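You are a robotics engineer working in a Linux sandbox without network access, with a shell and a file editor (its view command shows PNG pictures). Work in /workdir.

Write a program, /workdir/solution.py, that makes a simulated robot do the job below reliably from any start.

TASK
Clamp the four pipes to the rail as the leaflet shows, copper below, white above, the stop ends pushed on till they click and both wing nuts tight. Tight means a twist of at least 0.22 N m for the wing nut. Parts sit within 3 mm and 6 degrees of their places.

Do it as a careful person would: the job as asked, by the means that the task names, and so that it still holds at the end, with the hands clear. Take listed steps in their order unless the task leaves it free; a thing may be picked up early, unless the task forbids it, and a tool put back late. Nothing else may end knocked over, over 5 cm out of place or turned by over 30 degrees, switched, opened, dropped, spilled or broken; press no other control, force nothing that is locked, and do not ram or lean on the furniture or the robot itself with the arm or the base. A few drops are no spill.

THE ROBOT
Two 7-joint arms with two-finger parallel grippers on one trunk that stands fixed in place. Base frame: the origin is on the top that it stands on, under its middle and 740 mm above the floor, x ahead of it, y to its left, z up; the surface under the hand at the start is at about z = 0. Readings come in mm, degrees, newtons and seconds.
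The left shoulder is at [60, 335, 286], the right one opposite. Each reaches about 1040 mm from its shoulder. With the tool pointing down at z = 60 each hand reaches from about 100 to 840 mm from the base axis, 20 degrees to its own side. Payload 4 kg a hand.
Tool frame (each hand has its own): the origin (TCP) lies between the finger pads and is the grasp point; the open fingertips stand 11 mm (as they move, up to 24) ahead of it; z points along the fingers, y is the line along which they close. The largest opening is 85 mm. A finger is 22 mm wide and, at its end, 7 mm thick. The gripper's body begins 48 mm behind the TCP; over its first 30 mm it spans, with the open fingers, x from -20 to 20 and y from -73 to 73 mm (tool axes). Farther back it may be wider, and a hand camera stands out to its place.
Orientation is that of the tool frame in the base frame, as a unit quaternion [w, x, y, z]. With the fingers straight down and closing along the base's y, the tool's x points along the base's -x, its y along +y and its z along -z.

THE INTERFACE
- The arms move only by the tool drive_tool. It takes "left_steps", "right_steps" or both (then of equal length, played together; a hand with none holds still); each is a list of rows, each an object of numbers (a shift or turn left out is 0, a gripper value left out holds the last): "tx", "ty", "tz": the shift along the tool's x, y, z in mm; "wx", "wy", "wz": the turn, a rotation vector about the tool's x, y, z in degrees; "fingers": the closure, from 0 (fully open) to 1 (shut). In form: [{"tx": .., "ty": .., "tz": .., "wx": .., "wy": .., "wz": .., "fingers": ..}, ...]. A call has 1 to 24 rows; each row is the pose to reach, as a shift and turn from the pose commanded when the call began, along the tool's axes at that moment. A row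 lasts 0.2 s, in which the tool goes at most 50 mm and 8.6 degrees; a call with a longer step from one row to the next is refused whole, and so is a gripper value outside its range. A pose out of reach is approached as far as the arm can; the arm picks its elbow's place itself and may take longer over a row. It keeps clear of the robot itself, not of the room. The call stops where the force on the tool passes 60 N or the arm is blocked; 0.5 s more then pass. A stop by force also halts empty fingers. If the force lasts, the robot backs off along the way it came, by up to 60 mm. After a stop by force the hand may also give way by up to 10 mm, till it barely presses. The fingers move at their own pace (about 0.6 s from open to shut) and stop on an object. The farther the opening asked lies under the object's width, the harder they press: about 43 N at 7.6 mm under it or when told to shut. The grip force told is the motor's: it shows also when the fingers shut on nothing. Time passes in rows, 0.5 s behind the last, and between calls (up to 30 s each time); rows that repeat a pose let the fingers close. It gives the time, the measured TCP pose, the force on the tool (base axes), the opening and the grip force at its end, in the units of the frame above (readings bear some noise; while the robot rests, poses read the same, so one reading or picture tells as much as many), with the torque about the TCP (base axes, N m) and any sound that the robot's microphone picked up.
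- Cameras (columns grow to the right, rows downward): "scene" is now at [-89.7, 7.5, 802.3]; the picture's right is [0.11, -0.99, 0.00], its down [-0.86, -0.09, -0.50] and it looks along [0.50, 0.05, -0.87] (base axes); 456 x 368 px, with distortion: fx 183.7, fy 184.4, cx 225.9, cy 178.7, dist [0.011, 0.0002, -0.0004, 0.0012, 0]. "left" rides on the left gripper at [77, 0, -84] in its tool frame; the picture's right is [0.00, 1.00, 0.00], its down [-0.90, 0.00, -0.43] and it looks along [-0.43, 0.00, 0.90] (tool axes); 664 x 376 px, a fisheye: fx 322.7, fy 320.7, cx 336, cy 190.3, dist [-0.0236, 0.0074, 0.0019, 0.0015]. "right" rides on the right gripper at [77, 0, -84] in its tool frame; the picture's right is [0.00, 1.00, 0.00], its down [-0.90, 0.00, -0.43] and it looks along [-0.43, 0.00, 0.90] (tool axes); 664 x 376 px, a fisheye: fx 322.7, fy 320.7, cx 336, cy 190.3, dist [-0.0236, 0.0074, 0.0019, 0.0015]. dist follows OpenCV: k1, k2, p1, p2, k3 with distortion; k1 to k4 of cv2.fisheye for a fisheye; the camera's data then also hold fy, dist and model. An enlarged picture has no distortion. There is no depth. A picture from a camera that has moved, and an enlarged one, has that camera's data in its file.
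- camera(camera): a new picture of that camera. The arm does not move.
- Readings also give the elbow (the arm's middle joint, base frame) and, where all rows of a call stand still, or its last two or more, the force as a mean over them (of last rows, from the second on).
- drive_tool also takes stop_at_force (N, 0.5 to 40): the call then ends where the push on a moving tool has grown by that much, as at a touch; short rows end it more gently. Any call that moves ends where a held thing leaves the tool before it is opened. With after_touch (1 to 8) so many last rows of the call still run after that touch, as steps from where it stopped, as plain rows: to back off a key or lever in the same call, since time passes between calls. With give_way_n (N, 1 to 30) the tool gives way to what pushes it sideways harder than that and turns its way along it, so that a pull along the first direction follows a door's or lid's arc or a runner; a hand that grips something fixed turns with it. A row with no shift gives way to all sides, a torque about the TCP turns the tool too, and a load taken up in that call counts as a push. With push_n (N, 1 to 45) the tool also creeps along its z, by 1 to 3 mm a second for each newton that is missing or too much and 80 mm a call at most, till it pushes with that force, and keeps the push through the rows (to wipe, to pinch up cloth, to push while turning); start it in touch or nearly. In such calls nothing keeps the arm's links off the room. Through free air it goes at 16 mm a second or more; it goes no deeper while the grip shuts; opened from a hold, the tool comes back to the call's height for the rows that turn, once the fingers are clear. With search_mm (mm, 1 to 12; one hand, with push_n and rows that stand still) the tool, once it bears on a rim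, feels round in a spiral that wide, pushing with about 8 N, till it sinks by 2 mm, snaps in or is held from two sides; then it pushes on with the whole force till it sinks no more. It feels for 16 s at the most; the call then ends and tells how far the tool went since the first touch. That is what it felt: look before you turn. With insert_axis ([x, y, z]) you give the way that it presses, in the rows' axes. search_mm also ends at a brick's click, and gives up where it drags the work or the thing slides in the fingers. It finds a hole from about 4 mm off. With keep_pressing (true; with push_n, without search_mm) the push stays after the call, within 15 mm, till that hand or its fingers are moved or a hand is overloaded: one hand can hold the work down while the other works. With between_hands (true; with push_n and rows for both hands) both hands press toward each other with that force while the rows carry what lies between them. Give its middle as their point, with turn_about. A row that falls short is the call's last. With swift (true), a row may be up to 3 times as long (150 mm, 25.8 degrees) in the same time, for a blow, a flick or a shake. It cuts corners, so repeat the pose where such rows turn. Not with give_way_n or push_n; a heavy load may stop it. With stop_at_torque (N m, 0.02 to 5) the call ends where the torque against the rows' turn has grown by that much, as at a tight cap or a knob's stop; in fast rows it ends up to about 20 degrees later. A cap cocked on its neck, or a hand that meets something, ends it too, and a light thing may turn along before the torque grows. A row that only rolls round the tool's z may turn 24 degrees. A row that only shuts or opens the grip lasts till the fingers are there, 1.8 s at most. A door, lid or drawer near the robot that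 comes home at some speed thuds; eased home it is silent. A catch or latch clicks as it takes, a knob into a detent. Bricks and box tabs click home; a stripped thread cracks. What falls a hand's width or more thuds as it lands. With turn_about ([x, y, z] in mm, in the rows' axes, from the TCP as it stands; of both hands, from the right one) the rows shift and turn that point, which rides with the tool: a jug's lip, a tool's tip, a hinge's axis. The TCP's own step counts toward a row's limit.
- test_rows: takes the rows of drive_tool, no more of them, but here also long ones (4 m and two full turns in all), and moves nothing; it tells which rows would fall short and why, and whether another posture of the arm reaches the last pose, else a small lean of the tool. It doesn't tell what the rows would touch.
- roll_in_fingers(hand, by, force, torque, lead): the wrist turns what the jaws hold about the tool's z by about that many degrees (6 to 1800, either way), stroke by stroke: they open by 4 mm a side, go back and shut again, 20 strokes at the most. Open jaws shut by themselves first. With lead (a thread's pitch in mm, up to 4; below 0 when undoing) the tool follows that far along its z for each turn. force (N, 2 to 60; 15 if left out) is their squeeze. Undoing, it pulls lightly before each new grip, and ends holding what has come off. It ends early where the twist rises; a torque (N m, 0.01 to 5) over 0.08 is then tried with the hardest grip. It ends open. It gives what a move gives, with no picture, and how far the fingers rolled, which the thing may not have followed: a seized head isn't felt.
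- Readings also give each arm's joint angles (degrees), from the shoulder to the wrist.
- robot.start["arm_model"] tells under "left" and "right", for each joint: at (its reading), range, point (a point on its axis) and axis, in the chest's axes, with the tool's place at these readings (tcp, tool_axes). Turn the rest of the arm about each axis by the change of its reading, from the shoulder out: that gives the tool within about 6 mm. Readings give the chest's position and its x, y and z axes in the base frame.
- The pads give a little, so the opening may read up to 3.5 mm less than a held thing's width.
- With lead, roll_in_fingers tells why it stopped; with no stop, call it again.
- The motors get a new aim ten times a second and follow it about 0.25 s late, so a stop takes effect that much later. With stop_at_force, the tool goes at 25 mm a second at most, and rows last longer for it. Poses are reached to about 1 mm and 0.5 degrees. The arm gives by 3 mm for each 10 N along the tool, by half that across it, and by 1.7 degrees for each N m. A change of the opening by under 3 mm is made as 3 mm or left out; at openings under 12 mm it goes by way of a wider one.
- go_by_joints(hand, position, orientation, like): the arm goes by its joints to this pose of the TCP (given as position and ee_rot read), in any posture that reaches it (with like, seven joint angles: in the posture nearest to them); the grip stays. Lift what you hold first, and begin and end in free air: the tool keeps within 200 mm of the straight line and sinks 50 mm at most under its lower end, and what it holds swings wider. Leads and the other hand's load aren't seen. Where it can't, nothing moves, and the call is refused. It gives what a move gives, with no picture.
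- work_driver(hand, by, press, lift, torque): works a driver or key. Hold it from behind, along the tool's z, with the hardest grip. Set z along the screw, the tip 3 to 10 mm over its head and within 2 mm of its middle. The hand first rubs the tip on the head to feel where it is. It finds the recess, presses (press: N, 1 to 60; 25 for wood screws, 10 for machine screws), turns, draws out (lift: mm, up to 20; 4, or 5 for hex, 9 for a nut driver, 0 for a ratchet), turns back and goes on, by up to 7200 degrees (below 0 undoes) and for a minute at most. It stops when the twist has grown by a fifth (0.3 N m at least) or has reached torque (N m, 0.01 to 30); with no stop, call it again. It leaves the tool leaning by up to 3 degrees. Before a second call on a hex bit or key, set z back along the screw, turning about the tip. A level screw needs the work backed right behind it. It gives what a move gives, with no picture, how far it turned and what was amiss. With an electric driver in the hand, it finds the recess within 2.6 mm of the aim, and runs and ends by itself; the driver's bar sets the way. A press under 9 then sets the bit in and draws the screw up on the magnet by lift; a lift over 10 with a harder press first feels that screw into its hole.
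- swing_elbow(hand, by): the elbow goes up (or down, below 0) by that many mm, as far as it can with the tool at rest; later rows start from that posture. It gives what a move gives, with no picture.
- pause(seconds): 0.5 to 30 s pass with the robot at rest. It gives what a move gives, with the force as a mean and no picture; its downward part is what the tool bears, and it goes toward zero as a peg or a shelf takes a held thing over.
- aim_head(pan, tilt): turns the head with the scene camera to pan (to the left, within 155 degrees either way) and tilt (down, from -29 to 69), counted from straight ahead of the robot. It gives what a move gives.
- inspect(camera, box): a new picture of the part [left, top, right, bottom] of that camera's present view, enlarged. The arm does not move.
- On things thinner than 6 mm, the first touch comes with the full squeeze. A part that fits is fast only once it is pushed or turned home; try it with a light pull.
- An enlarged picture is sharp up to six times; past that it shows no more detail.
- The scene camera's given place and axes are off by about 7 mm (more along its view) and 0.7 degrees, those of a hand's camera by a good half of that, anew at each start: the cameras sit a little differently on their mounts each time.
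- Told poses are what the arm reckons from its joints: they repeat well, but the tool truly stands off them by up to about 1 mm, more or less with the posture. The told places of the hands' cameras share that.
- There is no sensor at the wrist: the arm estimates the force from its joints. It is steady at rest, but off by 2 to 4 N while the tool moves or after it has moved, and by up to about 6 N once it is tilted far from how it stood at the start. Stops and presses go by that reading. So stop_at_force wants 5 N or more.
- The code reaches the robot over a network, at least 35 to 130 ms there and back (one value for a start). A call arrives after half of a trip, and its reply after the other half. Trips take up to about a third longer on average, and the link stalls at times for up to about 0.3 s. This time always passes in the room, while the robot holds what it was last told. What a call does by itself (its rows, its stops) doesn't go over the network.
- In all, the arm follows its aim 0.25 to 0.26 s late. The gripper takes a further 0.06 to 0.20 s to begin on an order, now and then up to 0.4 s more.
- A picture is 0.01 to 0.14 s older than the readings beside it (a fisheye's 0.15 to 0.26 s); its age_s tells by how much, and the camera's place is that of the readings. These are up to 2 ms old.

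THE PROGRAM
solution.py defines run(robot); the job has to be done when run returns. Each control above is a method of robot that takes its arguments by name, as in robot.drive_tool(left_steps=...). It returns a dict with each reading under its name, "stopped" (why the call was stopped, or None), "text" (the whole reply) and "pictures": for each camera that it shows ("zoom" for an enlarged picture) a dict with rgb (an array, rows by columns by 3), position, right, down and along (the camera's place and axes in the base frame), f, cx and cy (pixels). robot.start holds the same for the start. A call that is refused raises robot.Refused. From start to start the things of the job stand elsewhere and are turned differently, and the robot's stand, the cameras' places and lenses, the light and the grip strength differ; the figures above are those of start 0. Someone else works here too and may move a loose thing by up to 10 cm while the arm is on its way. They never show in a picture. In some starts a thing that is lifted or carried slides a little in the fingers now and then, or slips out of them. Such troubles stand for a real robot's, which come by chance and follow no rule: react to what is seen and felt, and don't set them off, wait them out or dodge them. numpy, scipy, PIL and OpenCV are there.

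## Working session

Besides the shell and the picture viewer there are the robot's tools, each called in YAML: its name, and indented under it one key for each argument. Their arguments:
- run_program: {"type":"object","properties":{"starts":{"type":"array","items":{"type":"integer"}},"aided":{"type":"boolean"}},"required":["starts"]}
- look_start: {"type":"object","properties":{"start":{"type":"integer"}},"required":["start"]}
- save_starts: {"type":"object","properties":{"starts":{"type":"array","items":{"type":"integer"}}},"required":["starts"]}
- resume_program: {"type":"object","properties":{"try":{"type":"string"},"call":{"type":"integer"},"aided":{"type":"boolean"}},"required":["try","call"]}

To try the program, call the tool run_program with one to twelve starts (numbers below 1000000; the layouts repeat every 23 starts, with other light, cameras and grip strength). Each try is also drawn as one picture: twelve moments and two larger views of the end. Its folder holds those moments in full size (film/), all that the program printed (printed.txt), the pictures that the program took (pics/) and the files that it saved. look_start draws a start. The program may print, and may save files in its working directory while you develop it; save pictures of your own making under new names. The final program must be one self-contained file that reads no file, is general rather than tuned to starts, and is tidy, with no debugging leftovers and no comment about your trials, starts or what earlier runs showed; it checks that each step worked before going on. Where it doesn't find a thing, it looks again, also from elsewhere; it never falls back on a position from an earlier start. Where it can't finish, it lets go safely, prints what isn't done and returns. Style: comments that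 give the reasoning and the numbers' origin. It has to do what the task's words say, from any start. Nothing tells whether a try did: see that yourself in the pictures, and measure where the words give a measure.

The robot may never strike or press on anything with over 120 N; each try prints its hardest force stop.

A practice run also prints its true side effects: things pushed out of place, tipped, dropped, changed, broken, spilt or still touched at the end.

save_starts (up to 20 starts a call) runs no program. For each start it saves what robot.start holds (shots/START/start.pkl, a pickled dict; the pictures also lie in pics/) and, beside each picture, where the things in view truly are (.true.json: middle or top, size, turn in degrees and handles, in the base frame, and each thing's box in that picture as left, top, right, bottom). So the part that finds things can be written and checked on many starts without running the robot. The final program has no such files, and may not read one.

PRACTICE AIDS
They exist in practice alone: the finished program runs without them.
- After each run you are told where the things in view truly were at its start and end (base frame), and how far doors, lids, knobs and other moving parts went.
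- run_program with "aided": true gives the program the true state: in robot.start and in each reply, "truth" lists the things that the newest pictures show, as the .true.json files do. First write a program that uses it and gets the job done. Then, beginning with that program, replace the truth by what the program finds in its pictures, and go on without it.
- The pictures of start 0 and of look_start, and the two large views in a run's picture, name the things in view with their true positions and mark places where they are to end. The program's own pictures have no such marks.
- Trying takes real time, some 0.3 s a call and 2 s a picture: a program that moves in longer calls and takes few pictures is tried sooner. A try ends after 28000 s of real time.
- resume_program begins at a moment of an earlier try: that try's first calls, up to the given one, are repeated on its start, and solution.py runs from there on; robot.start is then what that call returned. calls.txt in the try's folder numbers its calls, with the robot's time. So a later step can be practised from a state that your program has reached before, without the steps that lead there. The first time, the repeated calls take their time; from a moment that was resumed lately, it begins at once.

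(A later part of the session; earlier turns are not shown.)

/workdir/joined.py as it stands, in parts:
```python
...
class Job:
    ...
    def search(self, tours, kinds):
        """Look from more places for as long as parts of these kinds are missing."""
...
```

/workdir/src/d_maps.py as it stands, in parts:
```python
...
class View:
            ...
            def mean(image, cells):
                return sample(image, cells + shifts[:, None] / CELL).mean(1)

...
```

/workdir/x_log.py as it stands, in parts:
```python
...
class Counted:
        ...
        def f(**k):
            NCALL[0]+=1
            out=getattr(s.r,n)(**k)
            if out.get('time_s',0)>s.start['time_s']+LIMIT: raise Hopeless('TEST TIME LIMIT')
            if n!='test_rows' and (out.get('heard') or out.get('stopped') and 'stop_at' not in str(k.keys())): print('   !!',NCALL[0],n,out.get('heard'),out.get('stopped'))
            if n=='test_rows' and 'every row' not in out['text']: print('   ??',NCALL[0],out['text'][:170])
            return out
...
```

View /tmp/m.png

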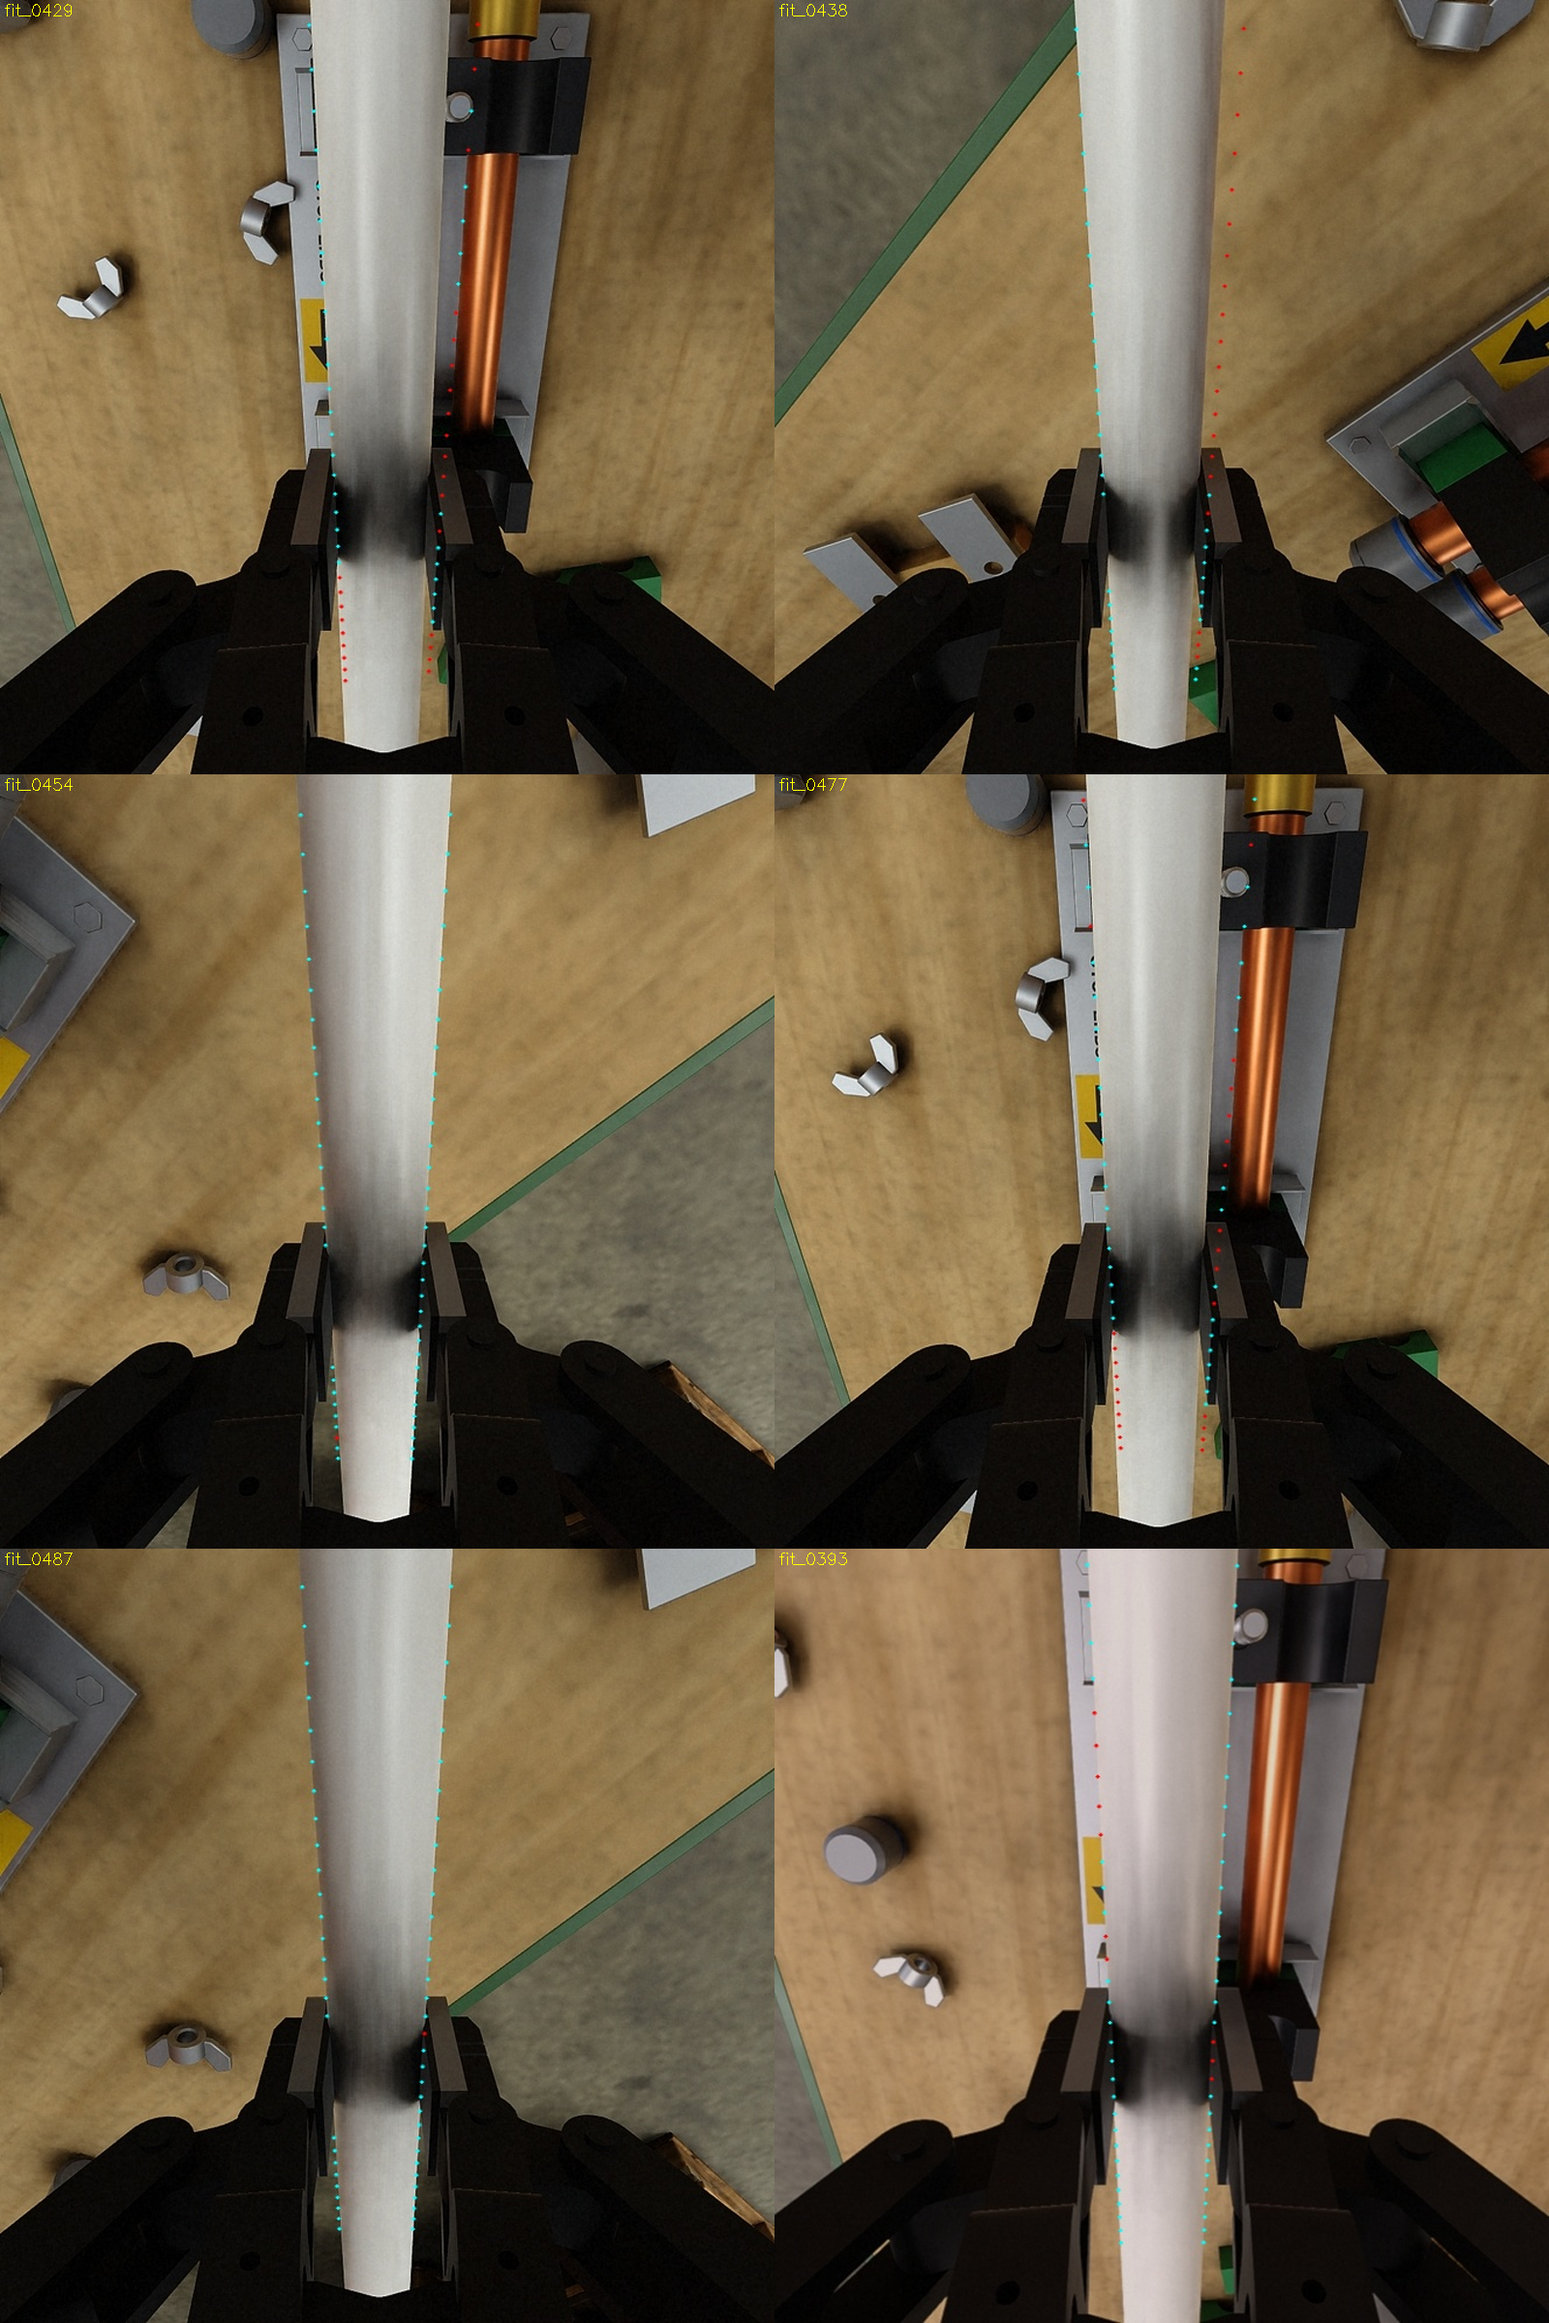

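View /workdir/runs/034_start4/fit_0649.jpg

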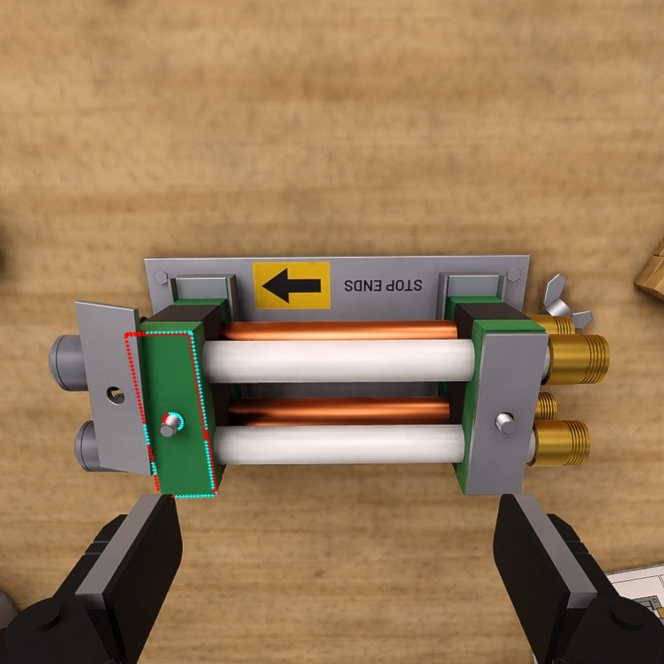

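```bash
cd /workdir && grep -H 'review wing' runs/03[234]*/printed.txt | cut -c1-140; f=$(grep 'review wing' runs/034_start5/printed.txt | head -1 | sed 's/\[\([0-9]*\).*/fit_0\1/'); echo $f; python - <<EOF
import cv2,pickle,numpy as np
im=cv2.imread('/workdir/runs/034_start5/$f.jpg'); d=pickle.load(open('/workdir/runs/034_start5/$f.pkl','rb')); raw=cv2.imdecode(d['png'],1)[:,:,::-1]
m=np.argwhere((im[:,:,2]>200)&(im[:,:,1]<60)&(im[:,:,0]<60)).mean(0).astype(int); print(m,im.shape)
c=lambda a:cv2.resize(np.ascontiguousarray(a[m[0]-60:m[0]+60,m[1]-60:m[1]+60]),None,fx=3.5,fy=3.5,interpolation=cv2.INTER_CUBIC)
cv2.imwrite('/tmp/m.png',np.hstack([c(im),c(raw)]))
EOF
sed -n 350,358p runs/034_start5/calls.txt; sed -n 575,580p runs/034_start9/calls.txt
```

```text
runs/032_start0/printed.txt:[955 1555s] review wing nut 0.62 0.85 [-0.16  0.23  0.07  0.    0.   -1.76]
runs/032_start0/printed.txt:[1081 1782s] review wing nut 0.73 1.0 [  0.44  -0.2    0.48  -0.     0.   -10.47]
runs/033_start1/printed.txt:[751 1228s] review wing nut 0.71 1.0 [ 0.03 -0.64  0.37  0.   -0.    5.42]
runs/033_start1/printed.txt:[926 1549s] review wing nut 0.71 0.96 [ 0.6  -0.41  0.13  0.    0.   -0.1 ]
runs/033_start2/printed.txt:[1021 1697s] review wing nut 0.15 0.84 [ 0.28  0.43 -1.22  0.    0.   -6.52]
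runs/033_start2/printed.txt:[1302 2213s] review wing nut 0.16 0.82 [-0.3  -0.36  0.06 -0.    0.   -0.51]
runs/034_start5/printed.txt:[834 1397s] review wing nut 0.37 0.81 [ 0.17 -0.25  0.68  0.    0.    6.76]
runs/034_start6/printed.txt:[719 1224s] review wing nut 0.7 1.0 [ 0.02  0.26 -0.04  0.   -0.   -1.45]
runs/034_start6/printed.txt:[834 1434s] review wing nut 0.64 0.99 [ 0.17  0.13  0.2   0.    0.   -2.07]
runs/034_start7/printed.txt:[679 1089s] review wing nut 0.23 0.78 [-0.28 -0.06  5.92  0.   -0.   -2.13]
runs/034_start7/printed.txt:[774 1257s] review wing nut 0.72 1.0 [ 0.06 -0.12 -0.06 -0.   -0.   -8.34]
runs/034_start7/printed.txt:[904 1500s] review wing nut 0.64 0.95 [ 0.55 -0.27 -0.16  0.    0.   -3.45]
runs/034_start9/printed.txt:[766 1224s] review wing nut 0.5 1.0 [-0.16  0.3   0.14  0.    0.   -8.64]
runs/034_start9/printed.txt:[883 1430s] review wing nut 0.74 0.99 [ 0.21 -0.06  0.38 -0.   -0.   -2.87]
fit_0834
[433 509] (664, 664, 3)
350 596.5 s drive_tool
351 596.7 s inspect
352 597.4 s test_rows
353 598.5 s drive_tool
354 599.7 s drive_tool
355 603.4 s drive_tool
356 604.7 s drive_tool
357 606.0 s drive_tool
358 606.8 s drive_tool
575 920.4 s drive_tool
576 921.5 s drive_tool
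577 925.1 s drive_tool
578 926.5 s drive_tool
579 927.7 s drive_tool
580 928.4 s drive_tool
```

View /tmp/m.png

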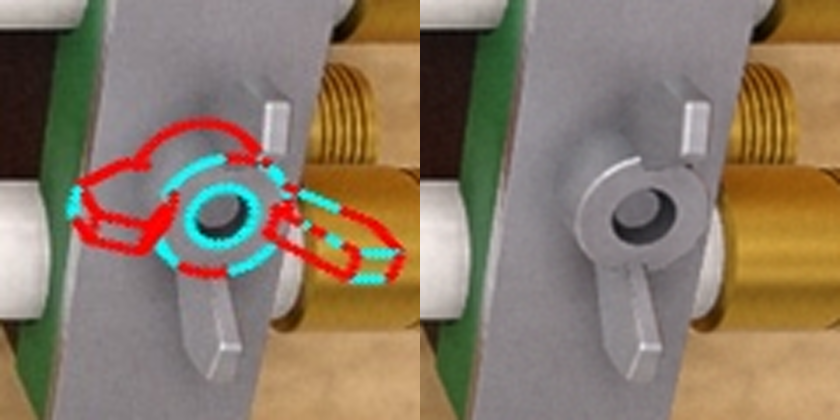

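```bash
cd /workdir && for r in 033_start1 034_start5 034_start6 034_start7 034_start9; do grep -v '??' runs/$r/printed.txt | grep -B3 'review wing' | grep -v 'review' | cut -c1-130 ; done | head -50; grep -h 'touch\|pull' runs/03[34]*/printed.txt | cut -c1-120
```

```text
[743 1217s]      82.13 [-0.47  0.25  0.26]
[744 1218s]      78.13 [-0.46  0.4   0.25]
[745 1219s]      74.13 [-0.08 -0.03  0.6 ]
--
[918 1540s]      77.13 [-0.32 -0.04  0.41]
[919 1541s]      73.13 [-0.52  0.46  0.45]
[920 1542s]      69.13 [-0.55  0.51  0.66]
[826 1387s]      113.75 [ 0.28 -0.09  0.32]
[827 1388s]      109.75 [ 0.02 -0.42  0.38]
[828 1389s]      105.75 [ 0.33 -0.11  0.56]
[711 1214s]   stroke 99.79 117.1 0.16 0.22 16 [-1.5 -0.1  0.8] [-0.01 -0.37 -0.1 ]
[712 1215s]      95.79 [ 0.11 -0.29  0.49]
[713 1216s]      91.79 [ 0.02 -0.33  0.67]
--
[826 1423s]   stroke 169.95 182.0 0.29 0.41 17 [ 1.2 -0.5  2.2] [0.02 0.19 0.06]
[827 1424s]      165.95 [-0.06  0.12  0.4 ]
[828 1425s]      161.95 [-0.03  0.15  0.61]
[665 1066s] in hand wing nut 0.98 [-0.88 -0.26  2.18  0.   -0.72 -0.  ] 41
Setback: the wing nut slipped out of the right hand.
[668 1073s] SETBACK the wing nut slipped out of the right hand
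--
[766 1247s]      85.69 [0.   0.2  0.25]
[767 1248s]      81.69 [-0.24  0.22  0.47]
[768 1249s]      77.69 [-0.06 -0.05  0.58]
--
[891 1480s]   stroke 0.0 34.2 0.16 0.22 18 [-0.4 -2.   1.9] [0.03 0.06 0.04]
[897 1492s]   stroke 70.18 91.0 -0.24 -0.13 17 [-0.4 -0.1  0.2] [-0.19  0.4  -0.03]
[898 1493s]      66.18 [-0.38  0.59  0.74]
[754 1206s]   stroke 0.0 28.1 -0.02 0.02 18 [ 0.  -3.   1.7] [-0.17  0.07  0.1 ]
[759 1216s]   stroke 114.67 131.2 -0.12 -0.19 17 [-0.5 -0.8  0. ] [ 0.26 -0.11 -0.02]
[760 1217s]      110.67 [ 0.27 -0.08  0.62]
--
[875 1419s]      149.19 [-0.09  0.23  0.5 ]
[876 1420s]      145.19 [-0.25  0.25  0.46]
[877 1421s]      141.19 [-0.38  0.14  0.57]
[672 1090s]   touch [0. 0.] -0.39 145.0 [0.9 1.1 3.7]
[675 1097s]   pull 143.9 143.9 [ 0.8  0.8 -3.6] [-0.24  0.01 -0.23]
[846 1410s]   touch [0. 0.] -0.99 144.2 [1.4 0.5 2.6]
[849 1416s]   pull 143.0 143.0 [ 1.5  1.9 -4.1] [-0.32  0.18 -0.22]
[757 1254s]   touch [0. 0.] -0.69 144.6 [ 0.1 -1.1  4.4]
[760 1261s]   pull 143.4 143.5 [-1.  -1.1 -8.8] [ 0.   -0.2  -0.27]
[645 1087s]   touch [0. 0.] -0.64 144.2 [-2.  -0.6  2.9]
[648 1094s]   pull 143.4 143.4 [-0.5 -2.2 -7.2] [ 0.48 -0.42  0.2 ]
[758 1294s]   touch [0. 0.] -0.21 144.7 [-1.3  0.7  2.7]
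[761 1301s]   pull 143.5 143.5 [-0.1  2.6 -3.7] [0.28 0.36 0.21]
[695 1115s]   touch [0. 0.] -0.75 144.1 [-0.5  0.8  1.1]
[698 1122s]   pull 142.8 142.8 [ 0.3  0.6 -5.2] [-0.5   0.19 -0.09]
[830 1366s]   touch [0. 0.] -0.14 145.1 [-0.1 -1.1  1.3]
[833 1372s]   pull 143.5 143.5 [-1.6 -5.4 -6.1] [-0.35  0.23 -0.11]
[691 1090s]   touch [0. 0.] -0.62 144.5 [-1.5 -3.2  3.5]
[694 1096s]   pull 143.2 143.3 [ 0.7 -2.6 -4.8] [-0.03  0.09 -0.03]
[805 1288s]   touch [0. 0.] -0.4 144.4 [-2.5  1.7  4.3]
[808 1294s]   pull 143.5 143.5 [-2.1  1.6 -4.2] [-0.17  0.11  0.1 ]
```

```bash
cd /workdir && python - <<'EOF'
import re,glob,numpy as np
v=[]
for f in glob.glob('runs/03[234]*/printed.txt'):
    for l in open(f):
        m=re.search(r'stroke ([-\d.]+) .*\[([^\]]*)\]$',l.strip())
        if m and float(m[1])<1: v.append(float(m[2].split()[2]))
v=np.array(v); print(len(v),v.mean(),v.std(),v.min(),v.max())
EOF
grep -v '??' runs/033_start1/printed.txt | grep -B16 'review wing' | cut -c1-130 | tail -36; grep -v '??' runs/034_start9/printed.txt | grep -B10 'review wing' | cut -c1-130 | tail -11
```

```text
110 0.006 0.13428057464604748 -0.32 0.36
[686 1116s]   stroke 0.0 93.1 6.51 5.41 18 [-1.3 -0.1  0.7] [-0.26 -0.18 -0.08]
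[692 1127s]   stroke 0.0 95.2 5.31 4.8 18 [ 1.8 -2.   0.1] [-0.08  0.09 -0.13]
[698 1136s]   stroke 0.0 97.1 5.21 4.19 18 [1.  0.  1.6] [-0.01  0.03 -0.18]
[704 1147s]   stroke 0.0 97.9 4.51 3.56 18 [-0.4  0.3  1.8] [-0.18 -0.07 -0.19]
[710 1157s]   stroke 0.0 98.1 3.51 2.94 18 [1.6 3.8 1.1] [-0.26  0.07 -0.05]
[716 1167s]   stroke 0.0 98.2 3.01 2.31 18 [0.3 2.4 0. ] [-0.17 -0.2  -0.1 ]
[722 1178s]   stroke 0.0 98.7 2.41 1.69 18 [0.  2.1 0.9] [-0.16 -0.23 -0.12]
[728 1190s]   stroke 0.0 41.8 2.11 1.06 18 [1.3 1.2 0.7] [-0.23  0.16 -0.21]
[734 1202s]   stroke 0.0 33.5 1.21 0.47 18 [0.8 2.8 1. ] [-0.53  0.11 -0.24]
[739 1213s]   stroke 98.13 114.9 1.01 0.2 16 [ 0.1  1.3 -0.3] [-0.34  0.09 -0.41]
[740 1214s]      94.13 [-0.26  0.04  0.18]
[741 1215s]      90.13 [-0.46  0.14  0.25]
[742 1216s]      86.13 [-0.4   0.19  0.18]
[743 1217s]      82.13 [-0.47  0.25  0.26]
[744 1218s]      78.13 [-0.46  0.4   0.25]
[745 1219s]      74.13 [-0.08 -0.03  0.6 ]
[751 1228s] review wing nut 0.71 1.0 [ 0.03 -0.64  0.37  0.   -0.    5.42]
--
[866 1447s]   stroke 0.0 97.5 3.51 4.07 18 [ 0.2 -0.7  1.6] [-0.5   0.08 -0.16]
[872 1457s]   stroke 0.0 99.6 2.81 3.46 18 [ 1.9 -1.5  0.1] [-0.41  0.33 -0.12]
[878 1467s]   stroke 0.0 99.9 2.61 2.83 18 [-0.6 -1.1  1. ] [-0.25 -0.07 -0.18]
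[884 1477s]   stroke 0.0 100.5 1.41 2.21 18 [-0.3 -1.3 -0.6] [-0.29 -0.23 -0.1 ]
[890 1487s]   stroke 0.0 100.7 0.91 1.58 18 [ 0.4 -1.6  1.8] [-0.31 -0.08 -0.14]
[896 1500s]   stroke 0.0 43.4 0.21 0.96 18 [1.1 2.2 1.7] [-0.37  0.15 -0.23]
[902 1512s]   stroke 0.0 33.9 -0.29 0.37 18 [ 1.2  0.8 -0.4] [-0.23  0.22 -0.32]
[908 1525s]   stroke 0.0 27.0 -0.79 -0.24 18 [-0.5 -1.7  1.6] [-0.25 -0.02 -0.21]
[913 1535s]   stroke 97.13 114.5 -0.79 -0.52 17 [ 1.   3.3 -0.9] [-0.52  0.2  -0.32]
[914 1536s]      93.13 [-0.4   0.17  0.33]
[915 1537s]      89.13 [-0.39  0.16  0.27]
[916 1538s]      85.13 [-0.37  0.2   0.31]
[917 1539s]      81.13 [-0.19  0.11  0.38]
[918 1540s]      77.13 [-0.32 -0.04  0.41]
[919 1541s]      73.13 [-0.52  0.46  0.45]
[920 1542s]      69.13 [-0.55  0.51  0.66]
[926 1549s] review wing nut 0.71 0.96 [ 0.6  -0.41  0.13  0.    0.   -0.1 ]
[839 1349s]   stroke 0.0 90.8 4.0 3.58 18 [-4.5  0.4  0.2] [0.12 0.11 0.05]
[845 1360s]   stroke 0.0 90.9 3.7 2.96 18 [-2.3  3.2  1.3] [-0.21  0.48  0.13]
[851 1371s]   stroke 0.0 91.0 3.1 2.33 18 [-4.6  3.6  0.2] [-0.23  0.08  0.11]
[857 1382s]   stroke 0.0 91.1 2.1 1.71 18 [-5.   1.5 -0.1] [0.11 0.19 0.05]
[863 1396s]   stroke 0.0 34.3 1.9 1.08 18 [-2.1 -1.1  0.6] [0.1  0.25 0.  ]
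[869 1409s]   stroke 0.0 24.0 0.7 0.49 18 [0.8 1.4 1. ] [-0.11  0.12  0.36]
[874 1418s]   stroke 153.19 166.1 0.6 0.4 16 [1.2 0.  1.6] [ 0.02  0.13 -0.24]
[875 1419s]      149.19 [-0.09  0.23  0.5 ]
[876 1420s]      145.19 [-0.25  0.25  0.46]
[877 1421s]      141.19 [-0.38  0.14  0.57]
[883 1430s] review wing nut 0.74 0.99 [ 0.21 -0.06  0.38 -0.   -0.   -2.87]
```

```bash
cd /workdir && grep -h 'entry\|mouth' runs/03[34]*/printed.txt | awk '{print $3,$4,$5}' | sort | uniq -c; for s in 4 5 6 7 8 9; do grep -h ' cal ' runs/034_start$s/printed.txt | cut -c1-150; grep -h 'in hand' runs/034_start$s/printed.txt | sed 's/.*\[\(.*\)\].*/\1/' | awk '{printf "%s ", $2} END{print ""}'; done
```

```text
     61 entry [0. 0.]
     31 mouth [0. 0.]
[69 124s] cal [ 0.71  1.94  9.12 -0.39  0.17  0.27] [418.12 -78.16  -0.75   0.     0.   135.12]
[69 124s] cal [  0.91   4.06 -10.37  -0.07   0.19   0.35] [417.57 -77.58  -0.19   0.     0.   134.62]
-0.48 0.16 0.21 0.22 0.09 -0. 0.18 0.19 0.02 0.21 0.22 0.09 0.08 -0.06 -0. 0.08 0.16 0.17 0.08 0.19 0.16 0.09 0.05 0.05 
[91 160s] cal [ 7.15  1.48 -0.55 -0.16  0.08 -0.32] [ 452.77 -112.84   -0.16    0.      0.    135.17]
[91 160s] cal [-2.63 -4.82  5.05  0.06 -0.2   0.01] [ 452.83 -112.93   -0.      0.      0.    134.94]
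-0.57 -0.2 -0.36 -0.25 -0.35 -0.22 -0.16 -0.33 0.02 -0.02 -0.32 0.11 -0.29 -0.27 -0.33 -0.26 0.2 -0.27 -0.23 -0.25 -0.25 -0.15 -0.21 -0.3 -0.26 -0.28 -0.29 0.03 -0.26 
[58 82s] cal [-1.21  2.83 -5.49 -0.   -0.11  0.23] [ 417.6  -148.19   -0.17    0.      0.    135.09]
[58 82s] cal [-3.5  -2.5   4.45  0.24 -0.12 -0.12] [ 417.92 -148.04    0.07    0.      0.    134.77]
0.46 -0.41 -0.4 -0.57 -0.42 -0.38 0.2 0.25 -0.34 0.17 0.2 -0.5 -0.41 -0.52 -0.41 -0.43 0.04 0.07 -0.32 0.14 0.09 -0.45 -0.32 -0.41 -0.47 0.21 -0.48 0.19 0.17 
[90 166s] cal [ 1.21 -1.08 -7.97 -0.03  0.33 -0.23] [ 417.92 -148.43   -0.2     0.      0.    135.31]
[90 166s] cal [ 2.51 -3.82 -4.58 -0.06  0.12  0.51] [ 416.77 -148.59   -0.08    0.      0.    134.88]
-0.39 -0.07 -0.19 -0.1 -0.17 -0.11 0.14 0.15 -0.2 0.12 0.14 -0.16 -0.22 -0.16 -0.25 -0.22 0.15 0.18 -0.2 0.13 0.14 -0.19 -0.37 -0.15 -0.14 0.5 -0.26 -0.17 -0.12 0.21 -0.16 
[91 152s] cal [-1.98  5.46 -4.24 -0.29 -0.19 -0.  ] [ 417.02 -148.5    -0.19    0.      0.    135.11]
[91 152s] cal [ -1.88  -0.25 -13.6   -0.03  -0.02   0.21] [ 417.12 -148.34   -0.23    0.      0.    135.  ]
-1.18 -1.25 -1.32 -1.21 -1.45 -1.37 0.4 0.41 -1.26 -1.37 0.42 0.42 -1.34 -1.49 0.12 -0.32 -0.32 -1.42 0.21 -1.37 0.26 -1.37 0.36 -1.32 0.52 -1.36 0.28 -1.33 0.39 -1.34 
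[114 213s] cal [ 1.97  2.83 -1.3   0.03 -0.49 -0.46] [ 417.65 -148.25   -0.21    0.      0.    135.35]
[114 213s] cal [ 0.12  3.95 -0.25 -0.28  0.56 -0.01] [ 417.12 -147.79   -0.07    0.      0.    135.07]
0.52 0.33 -0.25 -0.21 -0.25 0.19 0.18 -0.23 0.26 0.23 -0.32 -0.24 -0.17 -0.16 -0.26 0.19 0.2 0.15 0.12 0.11 -0.28 -0.27 -0.25 -0.24 0.35 -0.26 0.24 0.26 
```

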